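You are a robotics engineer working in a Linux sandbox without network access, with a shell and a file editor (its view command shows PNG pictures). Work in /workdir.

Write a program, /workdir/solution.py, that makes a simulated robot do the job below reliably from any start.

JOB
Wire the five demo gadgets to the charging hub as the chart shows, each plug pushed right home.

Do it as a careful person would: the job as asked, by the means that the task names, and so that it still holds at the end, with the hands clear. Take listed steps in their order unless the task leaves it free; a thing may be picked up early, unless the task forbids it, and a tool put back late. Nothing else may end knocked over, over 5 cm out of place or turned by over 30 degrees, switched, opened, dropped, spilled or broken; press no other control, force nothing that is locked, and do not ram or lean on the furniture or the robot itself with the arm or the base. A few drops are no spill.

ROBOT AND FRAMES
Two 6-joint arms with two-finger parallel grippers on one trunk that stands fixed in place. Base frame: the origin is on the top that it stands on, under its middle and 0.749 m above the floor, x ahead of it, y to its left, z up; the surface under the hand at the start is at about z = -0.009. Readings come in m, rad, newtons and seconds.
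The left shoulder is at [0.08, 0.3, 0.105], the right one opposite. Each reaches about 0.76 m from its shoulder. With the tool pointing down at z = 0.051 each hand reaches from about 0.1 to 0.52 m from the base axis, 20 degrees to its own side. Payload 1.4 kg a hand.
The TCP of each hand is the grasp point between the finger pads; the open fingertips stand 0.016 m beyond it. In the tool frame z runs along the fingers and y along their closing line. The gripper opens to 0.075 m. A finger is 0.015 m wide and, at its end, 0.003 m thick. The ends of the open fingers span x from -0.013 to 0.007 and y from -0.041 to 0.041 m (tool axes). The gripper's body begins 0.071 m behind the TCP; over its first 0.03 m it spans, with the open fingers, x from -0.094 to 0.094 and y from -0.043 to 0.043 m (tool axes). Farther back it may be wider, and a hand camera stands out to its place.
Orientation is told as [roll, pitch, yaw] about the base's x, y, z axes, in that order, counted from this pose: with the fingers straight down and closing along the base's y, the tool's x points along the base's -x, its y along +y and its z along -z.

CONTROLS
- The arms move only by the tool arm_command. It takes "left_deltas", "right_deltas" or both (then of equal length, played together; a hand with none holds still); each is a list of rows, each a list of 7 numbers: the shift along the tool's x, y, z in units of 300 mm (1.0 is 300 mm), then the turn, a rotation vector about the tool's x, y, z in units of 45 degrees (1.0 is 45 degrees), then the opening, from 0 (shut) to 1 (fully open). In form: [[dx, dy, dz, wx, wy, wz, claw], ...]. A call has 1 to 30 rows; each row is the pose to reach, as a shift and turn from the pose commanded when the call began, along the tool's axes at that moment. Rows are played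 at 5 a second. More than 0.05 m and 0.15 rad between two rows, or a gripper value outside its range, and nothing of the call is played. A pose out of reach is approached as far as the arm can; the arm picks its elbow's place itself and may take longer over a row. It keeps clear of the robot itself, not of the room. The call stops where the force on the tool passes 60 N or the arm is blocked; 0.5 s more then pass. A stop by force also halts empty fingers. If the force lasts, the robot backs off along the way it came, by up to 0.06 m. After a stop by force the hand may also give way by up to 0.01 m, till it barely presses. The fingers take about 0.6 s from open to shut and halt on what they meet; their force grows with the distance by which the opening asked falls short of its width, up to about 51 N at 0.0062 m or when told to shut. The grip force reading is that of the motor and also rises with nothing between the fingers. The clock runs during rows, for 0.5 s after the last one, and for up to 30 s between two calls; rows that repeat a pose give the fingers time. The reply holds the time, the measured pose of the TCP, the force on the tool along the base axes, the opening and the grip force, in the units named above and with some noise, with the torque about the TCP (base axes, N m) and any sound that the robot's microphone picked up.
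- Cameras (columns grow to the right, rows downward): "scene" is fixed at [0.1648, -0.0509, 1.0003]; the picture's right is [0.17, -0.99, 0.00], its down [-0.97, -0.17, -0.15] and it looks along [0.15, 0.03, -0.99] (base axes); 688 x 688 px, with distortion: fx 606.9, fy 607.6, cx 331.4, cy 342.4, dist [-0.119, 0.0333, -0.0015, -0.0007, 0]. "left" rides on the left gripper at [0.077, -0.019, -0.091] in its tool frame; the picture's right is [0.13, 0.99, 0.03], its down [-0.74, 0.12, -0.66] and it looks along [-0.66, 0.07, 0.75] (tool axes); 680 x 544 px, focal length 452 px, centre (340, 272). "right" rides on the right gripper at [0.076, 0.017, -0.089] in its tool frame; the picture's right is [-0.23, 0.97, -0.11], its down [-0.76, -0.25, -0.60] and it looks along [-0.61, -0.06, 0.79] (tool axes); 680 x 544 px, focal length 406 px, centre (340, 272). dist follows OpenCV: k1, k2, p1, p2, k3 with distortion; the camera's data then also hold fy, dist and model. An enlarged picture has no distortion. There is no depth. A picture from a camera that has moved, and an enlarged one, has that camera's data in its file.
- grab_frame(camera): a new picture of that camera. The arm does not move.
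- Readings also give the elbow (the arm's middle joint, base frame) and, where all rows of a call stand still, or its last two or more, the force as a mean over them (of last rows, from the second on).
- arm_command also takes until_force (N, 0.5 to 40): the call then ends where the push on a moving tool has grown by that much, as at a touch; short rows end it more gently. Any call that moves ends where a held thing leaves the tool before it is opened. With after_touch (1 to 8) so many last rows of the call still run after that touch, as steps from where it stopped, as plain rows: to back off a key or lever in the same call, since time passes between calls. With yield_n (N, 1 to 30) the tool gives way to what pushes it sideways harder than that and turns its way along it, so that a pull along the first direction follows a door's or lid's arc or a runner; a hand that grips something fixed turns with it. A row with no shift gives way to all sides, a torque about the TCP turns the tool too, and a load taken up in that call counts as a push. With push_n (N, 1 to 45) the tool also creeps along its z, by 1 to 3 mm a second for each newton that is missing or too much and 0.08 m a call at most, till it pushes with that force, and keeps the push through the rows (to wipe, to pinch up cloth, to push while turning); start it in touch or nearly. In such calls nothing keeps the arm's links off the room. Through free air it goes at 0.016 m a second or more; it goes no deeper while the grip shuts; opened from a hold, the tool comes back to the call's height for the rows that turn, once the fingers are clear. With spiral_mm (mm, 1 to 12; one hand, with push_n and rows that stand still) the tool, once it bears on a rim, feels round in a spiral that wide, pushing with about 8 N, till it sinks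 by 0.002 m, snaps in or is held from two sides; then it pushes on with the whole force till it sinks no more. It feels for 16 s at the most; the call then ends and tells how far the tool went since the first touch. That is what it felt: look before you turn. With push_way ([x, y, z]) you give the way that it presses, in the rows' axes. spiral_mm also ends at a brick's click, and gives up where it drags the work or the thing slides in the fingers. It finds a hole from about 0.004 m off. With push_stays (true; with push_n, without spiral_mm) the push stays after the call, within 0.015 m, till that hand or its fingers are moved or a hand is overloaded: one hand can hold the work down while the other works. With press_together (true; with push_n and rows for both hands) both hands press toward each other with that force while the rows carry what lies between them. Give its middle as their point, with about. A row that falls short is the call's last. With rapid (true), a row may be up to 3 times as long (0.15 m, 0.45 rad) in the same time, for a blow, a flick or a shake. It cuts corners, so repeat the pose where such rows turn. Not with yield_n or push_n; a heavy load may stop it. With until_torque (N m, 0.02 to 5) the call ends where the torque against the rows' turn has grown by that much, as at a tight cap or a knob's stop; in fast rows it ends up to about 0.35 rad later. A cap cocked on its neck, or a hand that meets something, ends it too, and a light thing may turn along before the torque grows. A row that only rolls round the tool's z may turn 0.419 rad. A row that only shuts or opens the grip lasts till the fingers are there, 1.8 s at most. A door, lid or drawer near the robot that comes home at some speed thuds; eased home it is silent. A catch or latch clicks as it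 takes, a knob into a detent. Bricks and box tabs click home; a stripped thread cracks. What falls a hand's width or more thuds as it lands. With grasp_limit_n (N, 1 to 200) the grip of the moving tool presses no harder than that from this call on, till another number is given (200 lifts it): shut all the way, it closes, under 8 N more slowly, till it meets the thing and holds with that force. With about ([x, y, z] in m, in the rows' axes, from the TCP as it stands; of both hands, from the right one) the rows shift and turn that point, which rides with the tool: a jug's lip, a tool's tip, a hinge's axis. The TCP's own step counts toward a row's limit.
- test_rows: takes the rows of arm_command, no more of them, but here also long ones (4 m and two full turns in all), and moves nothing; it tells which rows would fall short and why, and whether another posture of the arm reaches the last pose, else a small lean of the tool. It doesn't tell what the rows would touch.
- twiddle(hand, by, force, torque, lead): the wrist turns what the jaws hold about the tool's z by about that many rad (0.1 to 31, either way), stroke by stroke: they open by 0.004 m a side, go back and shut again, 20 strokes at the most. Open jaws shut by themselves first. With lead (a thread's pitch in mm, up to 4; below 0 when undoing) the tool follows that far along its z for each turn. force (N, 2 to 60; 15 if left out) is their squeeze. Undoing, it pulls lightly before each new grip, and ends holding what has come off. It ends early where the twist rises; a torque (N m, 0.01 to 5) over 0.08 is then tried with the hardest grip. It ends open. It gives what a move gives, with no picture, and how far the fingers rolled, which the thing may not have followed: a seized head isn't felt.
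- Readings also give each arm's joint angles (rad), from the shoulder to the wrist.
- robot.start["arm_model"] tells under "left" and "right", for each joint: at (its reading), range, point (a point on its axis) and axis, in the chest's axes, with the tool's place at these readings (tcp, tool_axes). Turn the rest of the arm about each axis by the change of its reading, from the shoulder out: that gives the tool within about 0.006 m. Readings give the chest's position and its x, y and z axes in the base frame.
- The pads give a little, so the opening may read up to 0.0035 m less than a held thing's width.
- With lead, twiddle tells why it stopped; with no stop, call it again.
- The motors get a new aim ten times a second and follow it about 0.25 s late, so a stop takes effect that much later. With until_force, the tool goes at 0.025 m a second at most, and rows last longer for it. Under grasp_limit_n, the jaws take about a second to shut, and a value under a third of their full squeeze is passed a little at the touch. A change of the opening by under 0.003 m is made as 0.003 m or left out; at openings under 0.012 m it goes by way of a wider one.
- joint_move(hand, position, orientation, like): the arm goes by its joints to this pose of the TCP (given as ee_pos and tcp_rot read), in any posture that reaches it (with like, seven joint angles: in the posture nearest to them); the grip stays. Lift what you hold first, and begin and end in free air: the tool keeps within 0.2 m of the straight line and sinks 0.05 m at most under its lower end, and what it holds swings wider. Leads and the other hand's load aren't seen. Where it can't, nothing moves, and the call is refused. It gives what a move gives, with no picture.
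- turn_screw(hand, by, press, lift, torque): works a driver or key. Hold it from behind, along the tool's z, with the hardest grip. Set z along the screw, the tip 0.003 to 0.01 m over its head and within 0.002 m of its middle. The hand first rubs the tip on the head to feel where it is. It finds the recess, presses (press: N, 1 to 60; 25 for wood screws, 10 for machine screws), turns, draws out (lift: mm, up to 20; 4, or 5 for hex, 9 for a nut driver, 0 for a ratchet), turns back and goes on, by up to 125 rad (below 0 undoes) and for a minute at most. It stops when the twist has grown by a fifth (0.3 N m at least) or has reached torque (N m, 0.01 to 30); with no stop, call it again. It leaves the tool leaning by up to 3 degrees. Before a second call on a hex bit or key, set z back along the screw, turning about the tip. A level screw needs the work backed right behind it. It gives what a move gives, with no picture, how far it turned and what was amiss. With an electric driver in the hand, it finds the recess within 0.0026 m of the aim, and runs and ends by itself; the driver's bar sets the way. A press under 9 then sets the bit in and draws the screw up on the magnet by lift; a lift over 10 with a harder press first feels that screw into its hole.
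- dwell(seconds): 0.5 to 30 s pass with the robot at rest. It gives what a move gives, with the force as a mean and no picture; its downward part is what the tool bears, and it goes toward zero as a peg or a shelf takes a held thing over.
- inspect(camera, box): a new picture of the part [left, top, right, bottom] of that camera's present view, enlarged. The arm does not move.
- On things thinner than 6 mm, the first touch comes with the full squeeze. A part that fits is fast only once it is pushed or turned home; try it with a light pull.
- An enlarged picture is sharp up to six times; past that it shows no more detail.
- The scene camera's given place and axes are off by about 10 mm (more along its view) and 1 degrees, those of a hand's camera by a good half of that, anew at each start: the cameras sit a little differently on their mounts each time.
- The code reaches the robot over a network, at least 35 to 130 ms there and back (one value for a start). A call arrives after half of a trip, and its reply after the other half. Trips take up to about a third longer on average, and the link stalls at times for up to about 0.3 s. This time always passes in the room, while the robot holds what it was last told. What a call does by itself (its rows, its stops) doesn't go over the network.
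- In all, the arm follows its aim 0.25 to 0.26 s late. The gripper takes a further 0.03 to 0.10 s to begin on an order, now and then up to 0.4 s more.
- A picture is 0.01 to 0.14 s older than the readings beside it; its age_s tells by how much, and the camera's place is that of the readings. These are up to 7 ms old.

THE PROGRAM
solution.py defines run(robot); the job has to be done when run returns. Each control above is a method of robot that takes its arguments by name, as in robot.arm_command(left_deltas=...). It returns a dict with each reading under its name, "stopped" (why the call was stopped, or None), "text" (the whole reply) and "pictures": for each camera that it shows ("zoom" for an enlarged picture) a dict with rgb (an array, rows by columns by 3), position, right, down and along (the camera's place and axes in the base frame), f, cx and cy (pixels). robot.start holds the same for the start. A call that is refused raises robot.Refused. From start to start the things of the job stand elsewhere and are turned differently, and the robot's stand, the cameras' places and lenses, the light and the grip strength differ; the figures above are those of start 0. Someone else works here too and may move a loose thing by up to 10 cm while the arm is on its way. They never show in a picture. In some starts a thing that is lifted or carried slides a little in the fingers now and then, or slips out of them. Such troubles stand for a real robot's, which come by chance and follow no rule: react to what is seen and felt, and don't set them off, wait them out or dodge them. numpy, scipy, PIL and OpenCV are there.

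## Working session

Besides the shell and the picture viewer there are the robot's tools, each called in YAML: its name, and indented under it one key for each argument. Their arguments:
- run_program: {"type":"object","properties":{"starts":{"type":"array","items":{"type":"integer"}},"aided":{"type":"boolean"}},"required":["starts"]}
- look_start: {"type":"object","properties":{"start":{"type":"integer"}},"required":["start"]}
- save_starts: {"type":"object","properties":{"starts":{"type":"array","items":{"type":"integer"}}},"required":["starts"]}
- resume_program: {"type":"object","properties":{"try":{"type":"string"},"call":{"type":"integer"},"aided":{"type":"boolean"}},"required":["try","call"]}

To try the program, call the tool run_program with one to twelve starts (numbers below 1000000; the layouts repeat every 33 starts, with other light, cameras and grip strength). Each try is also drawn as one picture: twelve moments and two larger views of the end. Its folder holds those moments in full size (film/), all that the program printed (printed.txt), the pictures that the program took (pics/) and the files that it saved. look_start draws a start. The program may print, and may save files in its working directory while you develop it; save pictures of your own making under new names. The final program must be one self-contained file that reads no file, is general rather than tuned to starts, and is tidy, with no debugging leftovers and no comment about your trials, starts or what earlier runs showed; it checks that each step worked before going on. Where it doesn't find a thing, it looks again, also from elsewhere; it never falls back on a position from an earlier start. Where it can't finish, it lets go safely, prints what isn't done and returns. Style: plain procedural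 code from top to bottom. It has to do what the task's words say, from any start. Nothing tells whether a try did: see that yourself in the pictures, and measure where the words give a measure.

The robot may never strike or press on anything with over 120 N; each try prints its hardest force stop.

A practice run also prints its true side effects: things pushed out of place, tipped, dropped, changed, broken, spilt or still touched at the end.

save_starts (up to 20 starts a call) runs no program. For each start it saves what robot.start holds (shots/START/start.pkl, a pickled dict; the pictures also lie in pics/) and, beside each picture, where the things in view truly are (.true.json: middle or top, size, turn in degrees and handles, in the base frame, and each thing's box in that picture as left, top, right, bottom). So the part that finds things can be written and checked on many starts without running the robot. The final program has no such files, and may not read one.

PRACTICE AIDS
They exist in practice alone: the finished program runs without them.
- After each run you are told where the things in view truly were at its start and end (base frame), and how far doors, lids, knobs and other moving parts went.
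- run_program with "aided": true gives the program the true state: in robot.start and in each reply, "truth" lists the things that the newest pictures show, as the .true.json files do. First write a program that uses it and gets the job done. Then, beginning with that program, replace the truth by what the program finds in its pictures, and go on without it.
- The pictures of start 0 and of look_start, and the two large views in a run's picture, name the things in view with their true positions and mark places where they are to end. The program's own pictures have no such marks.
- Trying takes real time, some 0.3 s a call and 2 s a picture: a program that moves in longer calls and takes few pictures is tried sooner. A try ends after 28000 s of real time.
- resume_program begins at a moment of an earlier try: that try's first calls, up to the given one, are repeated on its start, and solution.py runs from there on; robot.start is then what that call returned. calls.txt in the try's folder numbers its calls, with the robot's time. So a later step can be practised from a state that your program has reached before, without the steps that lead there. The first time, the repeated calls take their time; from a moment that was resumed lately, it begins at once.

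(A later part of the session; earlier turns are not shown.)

```bash
cd /workdir && ls && wc -l src/*.py && cat src/a_head.py src/b_arm.py src/c_cam.py
```

```text
dev
pics
runs
shots
solution.py
src
start0
tmp
v.sh
   51 src/a_head.py
  124 src/b_arm.py
   69 src/c_cam.py
  154 src/d_scene.py
  122 src/e_rig.py
  113 src/f_hand.py
  633 total
"""Wire the demo gadgets to the charging hub as the chart shows."""
import cv2
import numpy as np
from scipy import ndimage, optimize
from scipy.spatial.transform import Rotation

MM = 0.001
DEG = np.pi / 180
UP = np.array([0.0, 0.0, 1.0])
FINGERS_DOWN = np.diag([-1.0, 1.0, -1.0])
FULL_OPENING = 0.075
FINGER_HEEL = np.array([6.0, 0.0, 16.0]) * MM      # the fingertips' corner on the camera's side (tool axes)
FINGERTIP_THICKNESS = 2.5 * MM
JOINT_STIFFNESS = np.array([80.0, 80.0, 80.0, 80.0, 10.0, 10.0, 10.0])     # N m / rad
JOINT_DEAD_BAND = np.array([3.5, 9.0, 0.0, 6.0, 3.5, 7.0, 5.0]) * 1e-3     # rad

# Usual proportions of the plugs and their sockets; the scale of each kind is measured in the grip.
# A plug's sizes: its body's length, width, height and edge radius, and the length of its metal.
PLUG_SIZE = {"large": np.array([26.3, 16.0, 8.07, 2.38, 8.6]) * MM,
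             "small": np.array([27.05, 13.0, 8.25, 2.39, 6.6]) * MM,
             "round": np.array([26.8, 11.0, 10.95, 2.5, 9.1]) * MM}
SOCKET_SIZE = {"large": np.array([13.0, 5.6]) * MM, "small": np.array([10.4, 4.1]) * MM,
               "round": np.array([7.3, 7.3]) * MM}
PORT_HEIGHT = 0.019
GADGET_SOCKET = np.array([0.066, 0.105, 0.065])    # behind the hub's face, from one to the next, over the table
TABLE_MAP = np.moveaxis(np.mgrid[560:20:-1, 480:-480:-1, 2:3][..., 0], 0, -1) * MM


# ---------------------------------------------------------------- geometry

def turn(vector):
    return Rotation.from_rotvec(vector).as_matrix()


def turn_vector(matrix):
    return Rotation.from_matrix(matrix).as_rotvec()


def wrap(angle):
    return (angle + np.pi) % (2 * np.pi) - np.pi


def unit(vector):
    return vector / np.linalg.norm(vector, axis=-1, keepdims=True)


def attitude(heading, tilt):
    """Tool axes with the fingers closing level and leaning ahead along the heading."""
    return turn(UP * heading) @ turn([0.0, -tilt, 0.0]) @ FINGERS_DOWN


# ---------------------------------------------------------------- arms

def make_arm(robot, name):
    """Link lengths, joint zeros and present state of one arm."""
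    model = robot.start["arm_model"][name]
    chest = np.array(robot.start["chest position"])
    point, axis = np.array(model["point"]) + chest, np.array(model["axis"])
    tcp, axes = np.array(model["tcp"]) + chest, np.array(model["tool_axes"]).T
    wrist = point[6] + axis[6] * ((point[5] - point[6]) @ axis[6])
    arm = {
        "robot": robot, "name": name, "side": np.sign(point[0, 1]), "base": point[0] * [1, 1, 0],
        "shoulder": (np.linalg.norm((point[1] - point[0])[:2]), point[1, 2]),
        "links": np.linalg.norm(np.diff([point[1], point[3], point[4], wrist], axis=0), axis=1),
        "wrist": axes.T @ (wrist - tcp), "range": np.array(model["range"]), "zero": np.zeros(7),
        "sign": np.sign([axis[0, 2], -1, 0, -1, -1, axis[5, 0], axis[6, 2]]),
        "opening": FULL_OPENING, "heard": "",
    }
    arm["zero"] = np.array(model["at"]) - joint_angles(arm, tcp, axes)
    note_readings(arm, robot.start)
    arm["aim"] = arm["p"], arm["R"]
    return arm


def note_readings(arm, reply):
    name = arm["name"]
    arm["p"] = np.array(reply[name + "_ee_pos"])
    arm["R"] = Rotation.from_euler("xyz", reply[name + "_tcp_rot"]).as_matrix() @ FINGERS_DOWN
    arm["gap"] = reply[name + "_gripper_width"]
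    arm["force"] = np.array(reply[name + "_contact_force"])
    arm["t"] = reply["t"]
    arm["heard"] += " ".join(line for line in reply["text"].splitlines() if line.startswith("heard"))


def joint_angles(arm, p, R):
    """Joint angles for a tool pose, or None beyond the arm's length."""
    w = p + R @ arm["wrist"] - arm["base"]
    yaw = np.arctan2(w[1], w[0])
    c, s = np.cos(yaw), np.sin(yaw)
    L = np.array([[c, s, 0], [-s, c, 0], [0, 0, 1]]) @ R
    side, dip = np.arcsin(np.clip(L[1, 2], -1, 1)), np.arctan2(L[2, 2], L[0, 2])
    upper, fore, link = arm["links"]
    r = np.hypot(w[0], w[1]) - link * np.cos(dip) - arm["shoulder"][0]
    z = w[2] - link * np.sin(dip) - arm["shoulder"][1]
    cosine = (r * r + z * z - upper * upper - fore * fore) / (2 * upper * fore)
    if abs(cosine) > 1:
        return None
    bend = -np.arccos(cosine)
    lift = np.arctan2(z, r) - np.arctan2(fore * np.sin(bend), upper + fore * cosine)
    ahead = np.array([-np.sin(dip), 0, np.cos(dip)])
    roll = np.arctan2(-ahead @ L[:, 1], -ahead @ L[:, 0])
    return arm["zero"] + arm["sign"] * np.array([yaw, lift, 0, bend, dip - lift - bend, side, roll])


def tool_pose(arm, q):
    yaw, lift, _, bend, nod, side, roll = (q - arm["zero"]) * arm["sign"]
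    slopes = np.cumsum([lift, bend, nod])
    dip = slopes[2]
    wrist = [arm["shoulder"][0] + arm["links"] @ np.cos(slopes), 0, arm["shoulder"][1] + arm["links"] @ np.sin(slopes)]
    z = np.array([np.cos(side) * np.cos(dip), np.sin(side), np.cos(side) * np.sin(dip)])
    x = turn(-z * roll) @ [np.sin(dip), 0, -np.cos(dip)]
    R = turn(UP * yaw) @ np.column_stack([x, np.cross(z, x), z])
    return turn(UP * yaw) @ wrist + arm["base"] - R @ arm["wrist"], R


def joint_margin(arm, p, R):
    """Angle left to the nearest joint limit; negative out of reach."""
    q = joint_angles(arm, p, R)
    if q is None:
        return -1.0
    spare = np.minimum(q - arm["range"][:, 0], arm["range"][:, 1] - q)
    return min(spare[arm["sign"] != 0].min(), q[3] - arm["zero"][3] - 0.3)


def play(arm, poses, opening=None):
    """Send the poses as rows. False if the robot stopped short."""
    if opening is not None:
        arm["opening"] = opening
    for first in range(0, len(poses), 30):
        p0, R0 = arm["aim"]
        part = poses[first:first + 30]
        rows = [np.r_[R0.T @ (p - p0) / 0.3, turn_vector(R0.T @ R) / (45 * DEG), arm["opening"] / FULL_OPENING].tolist()
                for p, R in part]
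        if min(joint_margin(arm, *pose) for pose in part) < 0: print("OUT OF REACH", arm["name"], [round(joint_margin(arm, *pose), 2) for pose in part], part[-1])  # DEV
        reply = arm["robot"].arm_command(**{arm["name"] + "_deltas": rows})
        note_readings(arm, reply)
        if reply["stopped"]:
            print("STOPPED", reply["text"])  # DEV
            arm["aim"] = arm["p"], arm["R"]
            return False
        arm["aim"] = part[-1]
    return True


def line(start, end, step):
    """Poses along a straight line, at most one step apart."""
    (p0, R0), (p1, R1) = start, end
    w = turn_vector(R1 @ R0.T)
    count = int(max(np.linalg.norm(p1 - p0) / step, np.linalg.norm(w) / 0.13)) + 1
    return [(p0 + (p1 - p0) * k / count, turn(w * k / count) @ R0) for k in range(1, count + 1)]


def move(arm, p, R=None, step=0.03, opening=None):
    return play(arm, line(arm["aim"], (p, arm["aim"][1] if R is None else R), step), opening)


def swing(arm, start, end, step):
    """Poses of a long move: the wrist turns joint by joint, the tool keeps as straight as the joints allow."""
    q0, q1 = joint_angles(arm, *start), joint_angles(arm, *end)
    if q0 is None or q1 is None:
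        return line(start, end, step)
    parts = np.linspace(0, 1, 241)[1:]
    arc = [tool_pose(arm, q0 + (q1 - q0) * t) for t in parts]
    least = min(joint_margin(arm, *start), joint_margin(arm, *end), 0.06) - 0.02
    for straight in (1.0, 0.7, 0.4, 0.0):
        path = [(p + straight * (start[0] + (end[0] - start[0]) * t - p), R) for t, (p, R) in zip(parts, arc)]
        if all(joint_margin(arm, *pose) > least for pose in path[::12]):
            break
    poses = [start]
    for pose, (p, R) in zip(path, path[1:]):
        if np.linalg.norm(p - poses[-1][0]) > step or np.linalg.norm(R - poses[-1][1]) > 0.195:
            poses.append(pose)
    return poses[1:] + [end]


# ---------------------------------------------------------------- pictures

def project(picture, points):
    """Pixel places of base-frame points."""
    v = np.asarray(points, float) - picture["position"]
    depth = np.maximum(v @ picture["along"], 1e-3)
    x, y = v @ picture["right"] / depth, v @ picture["down"] / depth
    if "dist" in picture:
        k1, k2, p1, p2, k3 = picture["dist"]
        r = x * x + y * y
        s = 1 + r * (k1 + r * (k2 + r * k3))
        x, y = x * s + 2 * p1 * x * y + p2 * (r + 2 * x * x), y * s + p1 * (r + 2 * y * y) + 2 * p2 * x * y
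    return np.stack([picture["cx"] + picture["f"] * x, picture["cy"] + picture.get("fy", picture["f"]) * y], -1)


def rays(picture, pixels):
    """Directions through the pixels of a picture without distortion."""
    xy = (np.asarray(pixels, float) - [picture["cx"], picture["cy"]]) / picture["f"]
    return unit(picture["along"] + xy[..., :1] * picture["right"] + xy[..., 1:] * picture["down"])


def sample(image, pixels):
    pixels = pixels.astype(np.float32)
    return cv2.remap(image, pixels[..., 0], pixels[..., 1], cv2.INTER_LINEAR)


def grid(origin, row_axis, rows, column_axis, columns):
    """Points of a plane, laid out as the pixels of a picture."""
    return origin + rows[:, None, None] * row_axis + columns[None, :, None] * column_axis


def enlarge(robot, camera, view, centre, zoom):
    size = np.array(view["rgb"].shape[1::-1])
    corner = np.clip(centre - size / zoom / 2, 0, size - size / zoom)
    box = np.round(np.r_[corner, corner + size / zoom]).astype(int)
    return robot.inspect(camera=camera, box=box.tolist())["pictures"]["zoom"]


def take_tiles(robot, camera, view, points, pixel_size):
    """Enlarged pictures that together cover the points at about that size of pixel."""
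    size = np.array(view["rgb"].shape[1::-1])
    points = points.reshape(-1, 3)
    zoom = np.clip(np.median((points - view["position"]) @ view["along"]) / view["f"] / pixel_size, 1.05, 6)
    left = project(view, points)
    left = left[((left > 0) & (left < size)).all(1)]
    span, tiles = 0.94 * size / zoom, []
    while len(left):
        top = left[:, 1].min()
        centre = np.array([left[left[:, 1] < top + span[1], 0].min(), top]) + span / 2
        tiles.append(enlarge(robot, camera, view, centre, zoom))
        left = left[(np.abs(left - centre) > span / 2 + 0.01).any(1)]
    return tiles


def mosaic(tiles, points):
    """Colours at a grid of points, from tiles brought to one exposure; 0 where none shows them."""
    image = np.zeros(points.shape, np.float32)
    covered = np.zeros(points.shape[:2], bool)
    for tile in tiles:
        pixels = project(tile, points)
        inside = ((pixels > 1) & (pixels < np.array(tile["rgb"].shape[1::-1]) - 2)).all(-1)
        part = sample(tile["rgb"].astype(np.float32), pixels)
        if (inside & covered).sum() > 200:
            part *= image[inside & covered].mean(0) / part[inside & covered].mean(0)
        image[inside & ~covered] = part[inside & ~covered]
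        covered |= inside
    return image
```

```bash
cd /workdir && cat src/d_scene.py
```

```text
# ---------------------------------------------------------------- the table, seen from above

def hue_and_saturation(image):
    """Hue in degrees and saturation, with the colour cast of the grey things taken out."""
    image = image.astype(np.float32)
    some = image[::4, ::4].reshape(-1, 3)
    grey = some[(np.ptp(some, axis=1) < 0.27 * some.max(1)) & (some.max(1) > 30) & (some.max(1) < 250)]
    if len(grey):
        image = image / np.median(grey / grey.mean(1, keepdims=True), axis=0)
    hue, saturation, value = cv2.split(cv2.cvtColor(image, cv2.COLOR_RGB2HSV))
    return hue, saturation * value / (value + 12)


def colour_masks(image, hues):
    """For each hue, how surely each pixel has it (0 to 1)."""
    hue, saturation = hue_and_saturation(image)
    vivid = np.clip((saturation - 0.2) / 0.2, 0, 1)
    return np.array([vivid * np.clip((26 - np.abs((hue - h + 180) % 360 - 180)) / 8, 0, 1) for h in hues], np.float32)


def find_hub(tiles):
    """The rig's frame, from the five white digits on the dark hub.

    Its origin is on the table under the middle port; its axes run into the ports, to the left and up.
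    """
    points = grid(UP * 0.03, np.eye(3)[0], np.arange(0.55, 0.22, -MM), np.eye(3)[1], np.arange(0.4, -0.4, -MM))
    grey = mosaic(tiles, points).min(2)
    level = np.median(grey[grey > 0])
    ground = cv2.morphologyEx(cv2.GaussianBlur(grey, (0, 0), 1), cv2.MORPH_OPEN, np.ones((13, 13)))
    marks = cv2.GaussianBlur(np.maximum(grey - ground, 0), (0, 0), 3) / level
    around = (cv2.blur(grey, (27, 27)) * 729 - cv2.blur(grey, (17, 17)) * 289) / 440
    peaks = (marks == cv2.dilate(marks, np.ones((15, 15)))) & (marks > 0.1) & (around < 0.95 * level)
    spots, strength = points[peaks][:, :2], marks[peaks]
    best, row = 0, None
    for a in spots:
        for b in spots:
            for steps, first in ((4, 0), (3, 0), (3, -1)):
                step = (b - a) / steps
                if not (0.035 < np.hypot(*step) < 0.049 and -step[1] > 0.85 * np.hypot(*step)):
                    continue
                apart = np.linalg.norm((a + np.outer(np.arange(5) + first, step))[:, None] - spots, axis=2)
                nearest, found = apart.argmin(1), apart.min(1) < 0.0035
                score = strength[nearest] @ found
                if found.sum() >= 4 and score > best:
                    best, row = score, (np.arange(-2, 3)[found], spots[nearest][found])
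    if row is None:
        return None
    step, centre = np.polyfit(*row, 1)
    heading = np.arctan2(step[0], -step[1])
    axes = turn(UP * heading)
    return {"origin": np.r_[centre, -0.004] - 0.013 * axes[:, 0], "axes": axes, "heading": heading,
            "pitch": np.hypot(*step)}


def table_cells(points):
    """Places of points in the table map, as (column, row)."""
    return (TABLE_MAP[0, 0] - points)[..., 1::-1] / MM


def read_map(layer, points):
    cells = table_cells(points)
    return ndimage.map_coordinates(layer, [cells[..., 1], cells[..., 0]], order=1)


def patch(centre, heading, along, across):
    """Points of a level rectangle; along and across are given in mm."""
    axes = turn(UP * heading)
    return grid(centre, axes[:, 0], np.asarray(along) * MM, axes[:, 1], np.asarray(across) * MM)


def plug_template():
    """Weights that favour a plug's body with the cord behind it and nothing of its colour round it."""
    along, across = np.mgrid[-32:21, -14:15]
    across = np.abs(across)
    parts = [((np.abs(along) <= 11) & (across <= 5), 1.0), ((along < -13) & (across <= 1), 0.6),
             ((along > 14) & (across <= 7), -0.6), ((along < -15) & (across >= 5) & (across <= 8), -0.5),
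             ((np.abs(along) <= 11) & (across >= 10), -0.4)]
    return sum(weight * part / part.sum() for part, weight in parts).astype(np.float32)


def match_plug(layer, spot):
    """Score, middle and heading of the plug that best explains the colour round a spot."""
    template, best = plug_template(), (-1, None, None)
    for heading in np.arange(0, 360, 5) * DEG:
        points = patch(spot, heading, np.arange(-40, 29), np.arange(-20, 21))
        scores = cv2.matchTemplate(sample(layer, table_cells(points)), template, cv2.TM_CCORR)
        row, column = np.unravel_index(scores.argmax(), scores.shape)
        if scores[row, column] > best[0]:
            best = scores[row, column], points[row + 32, column + 14], heading
    return best


def measure_plug(own, centre, heading):
    """Middle, heading and width of a plug from the two flanks of its body."""
    along, across = np.arange(-8, 9), np.arange(-11, 11.1, 0.5)
    for _ in range(2):
        cover = read_map(own, patch(centre, heading, along, across)) > 0.5
        widths = cover.sum(1)
        full = widths >= np.percentile(widths, 70) - 2
        middles = cover @ across / np.maximum(widths, 1)
        slope = np.polyfit(along[full], middles[full], 1)[0] if np.ptp(along[full]) > 10 else 0.0
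        centre = patch(centre, heading, [0], [np.median(middles[full] - slope * along[full])])[0, 0]
        heading = wrap(heading + np.clip(slope, -0.15, 0.15))
    return centre, heading, widths[full].mean() * 0.5 * MM


def trace_cord(own, others, start, heading):
    """Points 5 mm apart along a cord, and how many of them show its colour alone."""
    points, seen, hidden = [start], 0, 0
    turns = np.arange(-45, 46, 5) * DEG
    while len(points) < 50 and hidden < 8:
        ways = np.column_stack([np.cos(heading + turns), np.sin(heading + turns), 0 * turns])
        probes = points[-1] + ways[:, None] * (np.arange(3, 12, 2) * MM)[:, None]
        shown, crossed = read_map(own, probes).mean(1), read_map(others, probes).mean(1)
        k = np.argmax(shown + 0.3 * crossed - 0.25 * turns ** 2)
        heading += turns[k]
        points.append(points[-1] + 5 * MM * ways[k])
        hidden = 0 if shown[k] > 0.4 else hidden + (1 if crossed[k] > 0.3 else 3)
        seen += shown[k] > 0.4 and read_map(own, patch(points[-1], heading, [0], [-5, 5])).max() < 0.3
    return np.array(points), seen


def find_plugs(own, others, eye):
    """The plugs of one colour in the table map, the most convincing first."""
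    smooth = cv2.GaussianBlur(own, (0, 0), 4)
    peaks = (smooth == cv2.dilate(smooth, np.ones((13, 13)))) & (smooth > 0.5)
    layer = cv2.GaussianBlur(own + 0.35 * others, (0, 0), 1.5)
    plugs = []
    for spot in TABLE_MAP[peaks][np.argsort(-smooth[peaks])[:16]]:
        score, centre, heading = match_plug(layer, spot)
        if score < 0.9:
            continue
        centre, heading, width = measure_plug(own, centre, heading)
        axes = turn(UP * heading)
        cord, seen = trace_cord(own, others, centre - 0.02 * axes[:, 0], heading + np.pi)
        slant = abs((eye - centre) @ axes[:, 1]) / (eye - centre)[2]
        if seen >= 6:
            plugs.append({"centre": centre, "heading": heading, "width": width - 0.005 * slant, "cord": cord,
                          "score": score + 0.01 * min(seen, 25)})
    plugs.sort(key=lambda plug: -plug["score"])
    return [plug for k, plug in enumerate(plugs)
            if all(np.linalg.norm(plug["centre"] - other["centre"]) > 0.014 for other in plugs[:k])]


def lead_layers(tiles, rig, hues):
    """Table maps of the leads' colours, without the riser and without broad coloured things."""
    image = mosaic(tiles, TABLE_MAP)
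    shares = 255 * image / (image.sum(2, keepdims=True) + 1)
    ground = cv2.medianBlur(shares.astype(np.uint8), 61)
    distinct = np.abs(shares - ground).sum(2) > 20
    in_front = (TABLE_MAP - rig["origin"]) @ rig["axes"][:, 0] < 0.06
    return colour_masks(image, hues) * (distinct & in_front)
```

```bash
cd /workdir && cat src/e_rig.py src/f_hand.py
```

```text
def camera_axes(picture):
    return np.column_stack([picture["right"], picture["down"], picture["along"]])


def turned(picture, rotation, pivot):
    """The picture with its camera turned about a point."""
    result = dict(picture, position=pivot + rotation @ (picture["position"] - pivot))
    result["right"], result["down"], result["along"] = (rotation @ camera_axes(picture)).T
    return result


def gripper_mask(picture, margin):
    """Where the hand's own fingers and body fill its camera's picture."""
    mask = np.zeros(picture["rgb"].shape[:2], np.uint8)
    parts = [[(x, y, z) for x in (-95, 7) for y in (-50, 50) for z in (-66, -120)]]
    for side in (-1, 1):
        sections = [[(x, side * (picture["gap"] / MM / 2 + y), z) for x in (front, 6.5) for y in (0, thick)]
                    for z, front, thick in ((16, -7, 3), (-10, -32, 8), (-54, -94, 26), (-68, -94, 26))]
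        parts += [a + b for a, b in zip(sections, sections[1:])]
    for part in parts:
        pixels = project(picture, picture["p"] + MM * np.array(part) @ picture["R"].T)
        cv2.fillConvexPoly(mask, cv2.convexHull(np.clip(pixels, -2e4, 2e4).astype(np.int32)), 1)
    return cv2.dilate(mask, np.ones((3, 3)), iterations=int(margin * picture["f"] / 0.13))


def lean_of_hand(picture, rig):
    """Turn from the hand's attitude as read to its true one, from the rig's level and upright edges."""
    ends = cv2.createLineSegmentDetector().detect(cv2.cvtColor(picture["rgb"], cv2.COLOR_RGB2GRAY))[0]
    ends = np.zeros((0, 2, 2)) if ends is None else ends.reshape(-1, 2, 2)
    length = np.linalg.norm(ends[:, 0] - ends[:, 1], axis=1)
    column, row = np.clip(ends.mean(1).astype(int), 0, np.array(picture["rgb"].shape[1::-1]) - 1).T
    use = (length > 14) & (gripper_mask(picture, 0.003)[row, column] == 0)
    ends, length = ends[use], length[use]
    a, b = rays(picture, ends[:, 0]), rays(picture, ends[:, 1])
    normal, middle = unit(np.cross(a, b)), unit(a + b)
    eye, way = (picture["position"] - rig["origin"]) @ rig["axes"], middle @ rig["axes"]
    hit = eye + way * (0.06 - eye[0]) / np.maximum(way[:, :1], 0.01)
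    allowed = np.column_stack([(hit[:, 2] < 0.045) & (np.abs(hit[:, 1]) < 0.27)] * 2 + [hit[:, 2] > 0.0])
    spread = np.hypot(0.15 * DEG, 1.6 / length ** 1.5)[:, None]
    foreshortening = np.sqrt(np.maximum(1 - way ** 2, 0.1))

    def misfit(w, slack):
        angles = np.abs(normal @ turn(w).T @ rig["axes"]) / foreshortening
        errors = np.where(allowed, angles / np.hypot(spread, slack), 99).min(1)
        return np.r_[np.sqrt(length / 30) * errors / np.sqrt(1 + errors ** 2 / 3), w / (3 * DEG)]

    w = np.zeros(3)
    for slack in np.array([3, 1.5, 0.7, 0.3, 0]) * DEG:
        w = optimize.least_squares(misfit, w, args=(slack,), x_scale=DEG).x
    rig["dbg"] = ends, misfit(w, 0)[:-3] / np.sqrt(length / 30)  # DEV
    return turn(w)


def socket_edge(kind):
    """Points round a socket's opening in eight stretches, and the outward direction at each, as (left, up)."""
    half = SOCKET_SIZE[kind] / 2
    if kind == "round":
        angles = (np.arange(40).reshape(8, 5) - 2) * 9 * DEG
        normals = np.dstack([np.cos(angles), np.sin(angles)])
        return half * normals, normals
    points = [[(x, side) for x in third] for side in (1, -1) for third in np.linspace(-0.85, 0.85, 15).reshape(3, 5)]
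    points += [[(side, y) for y in np.linspace(-0.6, 0.6, 5)] for side in (1, -1)]
    return half * np.array(points), np.trunc(points)


def socket_scores(image, step, kind, scales):
    """How well a socket's light rim fits at each pixel of a squared-up face, and at which scale."""
    light = np.log(cv2.GaussianBlur(image.mean(2), (0, 0), 1) + 10)
    slope = np.dstack(np.gradient(light)[::-1])
    steepness = np.linalg.norm(slope, axis=2) + 1e-6
    points, normals = socket_edge(kind)
    rises = [np.tanh(steepness / 0.04) * np.maximum(slope @ n.astype(np.float32) / steepness, 0) ** 3 for n in normals[:, 2]]
    scores = []
    for scale in scales:
        shifts = -np.round(points * scale / step).astype(int)
        stretches = np.sort([np.mean([np.roll(rise, shift, (1, 0)) for shift in stretch], 0)
                             for rise, stretch in zip(rises, shifts)], axis=0)
        scores.append(0.6 * stretches.mean(0) + 0.4 * stretches[:2].mean(0))
    return np.max(scores, 0), scales[np.argmax(scores, 0)]


def find_socket(picture, rig, kind, scale, expected, reach):
    """Place of a socket near the expected one, its distance taken from its size, and how well it fits."""
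    across, step = rig["axes"][:, 1], 0.15 * MM
    span = np.arange(-reach - 0.009, reach + 0.009, step)
    face = grid(expected, UP, span, across, span)
    image = picture["rgb"].astype(np.float32)
    scores, scales = socket_scores(sample(image, project(picture, face)), step, kind, scale * np.arange(0.85, 1.17, 0.03))
    scores[np.linalg.norm(face - expected, axis=2) > reach] = 0
    best = np.unravel_index(scores.argmax(), scores.shape)
    centre, seen_scale = face[best], scales[best]
    points, normals = socket_edge(kind)
    offsets = np.arange(-0.5, 0.51, 0.02) * MM
    grey = cv2.GaussianBlur(image.mean(2), (0, 0), 0.7)
    for _ in range(2):
        flat = (points * seen_scale).reshape(40, 1, 2) + normals.reshape(40, 1, 2) * offsets[:, None]
        profiles = sample(grey, project(picture, centre + flat @ [across, UP])).reshape(8, 5, -1).mean(1)
        found = offsets[ndimage.gaussian_filter1d(profiles, 3, order=1).argmax(1)]
        design = np.column_stack([normals[:, 2], (points * normals).sum(2)[:, 2] / points.max()])
        x = optimize.least_squares(lambda x: np.r_[(design @ x - found / MM) / 0.05, x], np.zeros(3), loss="soft_l1").x * MM
        centre, seen_scale = centre + x[:2] @ [across, UP], seen_scale + x[2] / points.max()
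    picture["dbg"] = centre + (points * seen_scale).reshape(40, 2) @ [across, UP], found - design @ x, seen_scale  # DEV
    return picture["position"] + (centre - picture["position"]) * scale / seen_scale, scores[best]


def find_ports(picture, rig):
    """Place of the hub's middle port, from the row of five, and how well the row fits."""
    step = 0.25 * MM
    face = grid(rig["origin"] + UP * PORT_HEIGHT, UP, np.arange(-0.05, 0.05, step), rig["axes"][:, 1], np.arange(-0.18, 0.18, step))
    image = sample(picture["rgb"].astype(np.float32), project(picture, face))
    best = (None, 0)
    for nearness in np.arange(0.8, 1.25, 0.04):
        scores, _ = socket_scores(image, step, "large", np.array([nearness * rig["pitch"] / 0.043]))
        scores = cv2.GaussianBlur(cv2.dilate(scores, np.ones((5, 5))), (0, 0), 1)
        for pitch in range(int((nearness - 0.02) * rig["pitch"] / step), int((nearness + 0.02) * rig["pitch"] / step) + 1):
            row = np.mean([np.roll(scores, k * pitch, 1) for k in range(-2, 3)], 0)
            if row.max() > best[1]:
                seen = face[np.unravel_index(row.argmax(), row.shape)]
                best = picture["position"] + (seen - picture["position"]) * rig["pitch"] / (pitch * step), row.max()
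    return best


def body_points(size):
    """Corners of a plug's body: a bevelled box with rounded long edges, about its middle."""
    length, width, height, radius = size[:4]
    angles = np.concatenate([np.linspace(k * 90, k * 90 + 90, 5) for k in range(4)]) * DEG
    corners = np.repeat([[1, 1], [-1, 1], [-1, -1], [1, -1]], 5, axis=0) * (np.array([width, height]) / 2 - radius)
    ways = np.column_stack([np.cos(angles), np.sin(angles)])
    rings = ((0, 0.4 * radius), (0.4 * radius, 0), (length - 0.15 * radius, 0), (length, 0.15 * radius))
    return np.vstack([np.column_stack([np.full(20, x - length / 2), corners + (radius - cut) * ways]) for x, cut in rings])


def outline(picture, body, p, R):
    """Evenly spaced points of the body's outline (plug frame) and the outward direction at each (picture)."""
    pixels = project(picture, p + body @ R.T)
    order = cv2.convexHull(pixels.astype(np.float32), returnPoints=False)[:, 0]
    order = np.r_[order, order[0]]
    edges = np.diff(pixels[order], axis=0)
    run = np.r_[0, np.cumsum(np.linalg.norm(edges, axis=1))]
    where = np.interp((np.arange(100) + 0.5) / 100 * run[-1], run, np.arange(len(run)))
    k, share = where.astype(int), (where % 1)[:, None]
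    return body[order[k]] * (1 - share) + body[order[k + 1]] * share, unit(edges[k][:, ::-1] * [1, -1])


def colour_edges(image, mask, pixels, normals, reach):
    """How far along each normal the colour ends, and whether it clearly does."""
    steps = np.arange(-reach - 4, reach + 5)
    cover = sample(mask, pixels[:, None] + normals[:, None] * steps[:, None])
    k = np.cumsum(cover - 0.5, axis=1)[:, 4:-5].argmax(1) + 4
    near = np.take_along_axis(cover, k[:, None] + np.arange(-3, 5), axis=1)
    clear = (near[:, :3].mean(1) > 0.55) & (near[:, -3:].mean(1) < 0.45)
    shift = steps[k] + 0.5
    colours = sample(image, pixels[:, None] + normals[:, None] * (shift[:, None] + np.arange(-5, 4))[..., None])
    inner, outer = colours[:, :2].mean(1, keepdims=True), colours[:, -2:].mean(1, keepdims=True)
    shares = ((colours - outer) * (inner - outer)).sum(2) / (((inner - outer) ** 2).sum(2) + 1)
    shift += np.clip(shares, 0, 1).sum(1) - 5.5
    found = pixels + normals * shift[:, None]
    return shift, clear & ((found > 5) & (found < np.array(mask.shape[::-1]) - 6)).all(1)


def fit_plug(picture, mask, size, start, prior, spread, hidden=None):
    """Pose of a plug from its outline, and the share of the outline that agrees.

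    The prior pose holds within the spread: three lengths and three angles along the prior's own axes.
    Where the hidden mask is set, only the plug's rear end can be seen.
    """
    image, body = picture["rgb"].astype(np.float32), body_points(size)
    per_mm = picture["f"] * MM / ((start[0] - picture["position"]) @ picture["along"])
    x = np.r_[prior[1].T @ (start[0] - prior[0]), turn_vector(prior[1].T @ start[1])] / spread

    def pose(x):
        return prior[0] + prior[1] @ (x * spread)[:3], prior[1] @ turn((x * spread)[3:])

    def gaps(x):
        p, R = pose(x)
        return ((project(picture, p + points @ R.T) - targets) * normals).sum(1) / per_mm

    def misfit(x, slack):
        errors = gaps(x)[clear] / slack
        return np.r_[errors / np.sqrt(1 + errors ** 2 / 2), x]

    for reach in (5, 4, 3, 2, 1.2, 0.7, 0.5):
        p, R = pose(x)
        points, normals = outline(picture, body, p, R)
        pixels = project(picture, p + points @ R.T)
        shift, clear = colour_edges(image, mask, pixels, normals, int(reach * per_mm) + 1)
        if hidden is not None:
            clear &= (sample(hidden, pixels) == 0) | (points[:, 0] < 1.5 * MM - size[0] / 2)
        targets = pixels + normals * shift[:, None]
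        x = optimize.least_squares(misfit, x, args=(0.3 * reach,), max_nfev=15).x
    picture["dbg"] = pixels, targets, clear, gaps(x)  # DEV
    return (*pose(x), np.mean(clear & (np.abs(gaps(x)) < 0.25)))


def thickest_spot(picture, mask, expected, radius, height):
    """Where a plug-sized patch of the colour lies near the expected place, at that place's distance."""
    distance = np.linalg.norm(expected - picture["position"])
    per_m = picture["f"] / distance
    depth = cv2.distanceTransform(np.pad(mask > 0.5, 1).astype(np.uint8), cv2.DIST_L2, 5)[1:-1, 1:-1]
    count, _, stats, middles = cv2.connectedComponentsWithStats((depth > 0.5 * height * per_m).astype(np.uint8))
    apart = np.linalg.norm(middles[1:] - project(picture, expected), axis=1) / per_m
    apart[stats[1:, cv2.CC_STAT_AREA] > (0.025 * per_m) ** 2] = np.inf
    if count < 2 or apart.min() > radius:
        return None
    return picture["position"] + distance * rays(picture, middles[1 + apart.argmin()])


def fingertip_offset(pictures, gap):
    """Shift of the camera (tool axes) that puts the fingertips where they really are.

    The pictures show the same open fingers against different parts of the table.
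    """
    step = 0.15 * MM
    plane = grid(FINGER_HEEL, UP, np.arange(-0.035, 0.045, step), np.eye(3)[1], np.arange(-0.06, 0.06, step))
    dark = np.ones(plane.shape[:2], np.uint8)
    for picture in pictures:
        value = cv2.GaussianBlur(picture["rgb"].max(2), (0, 0), 1)
        limit = np.percentile(value, [4, 65]) @ [0.55, 0.45]
        dark &= sample((value < limit).astype(np.uint8), project(picture, picture["p"] + plane @ picture["R"].T))
    _, labels, stats, _ = cv2.connectedComponentsWithStats(cv2.morphologyEx(dark, cv2.MORPH_OPEN, np.ones((7, 7))))
    tips = []
    for label in 1 + np.argsort(-stats[1:, cv2.CC_STAT_AREA])[:2]:
        rows, columns = np.nonzero(labels == label)
        end = columns[rows > rows.max() - 10]
        if np.ptp(end) * step < 0.005:
            tips.append(plane[rows.max(), 0] + [0, step * end.mean(), 0])
    if len(tips) < 2 or abs(tips[0][2] - tips[1][2]) > 0.004:
        return None
    scale = (gap + FINGERTIP_THICKNESS) / np.linalg.norm(tips[0] - tips[1])
    eye = (pictures[0]["position"] - pictures[0]["p"]) @ pictures[0]["R"]
    offset = FINGER_HEEL - (eye + scale * (np.mean(tips, 0) - eye))
    print("tips", mm(tips), round(scale, 4), mm(offset))  # DEV
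    return offset if np.linalg.norm(offset) < 0.03 else None
```

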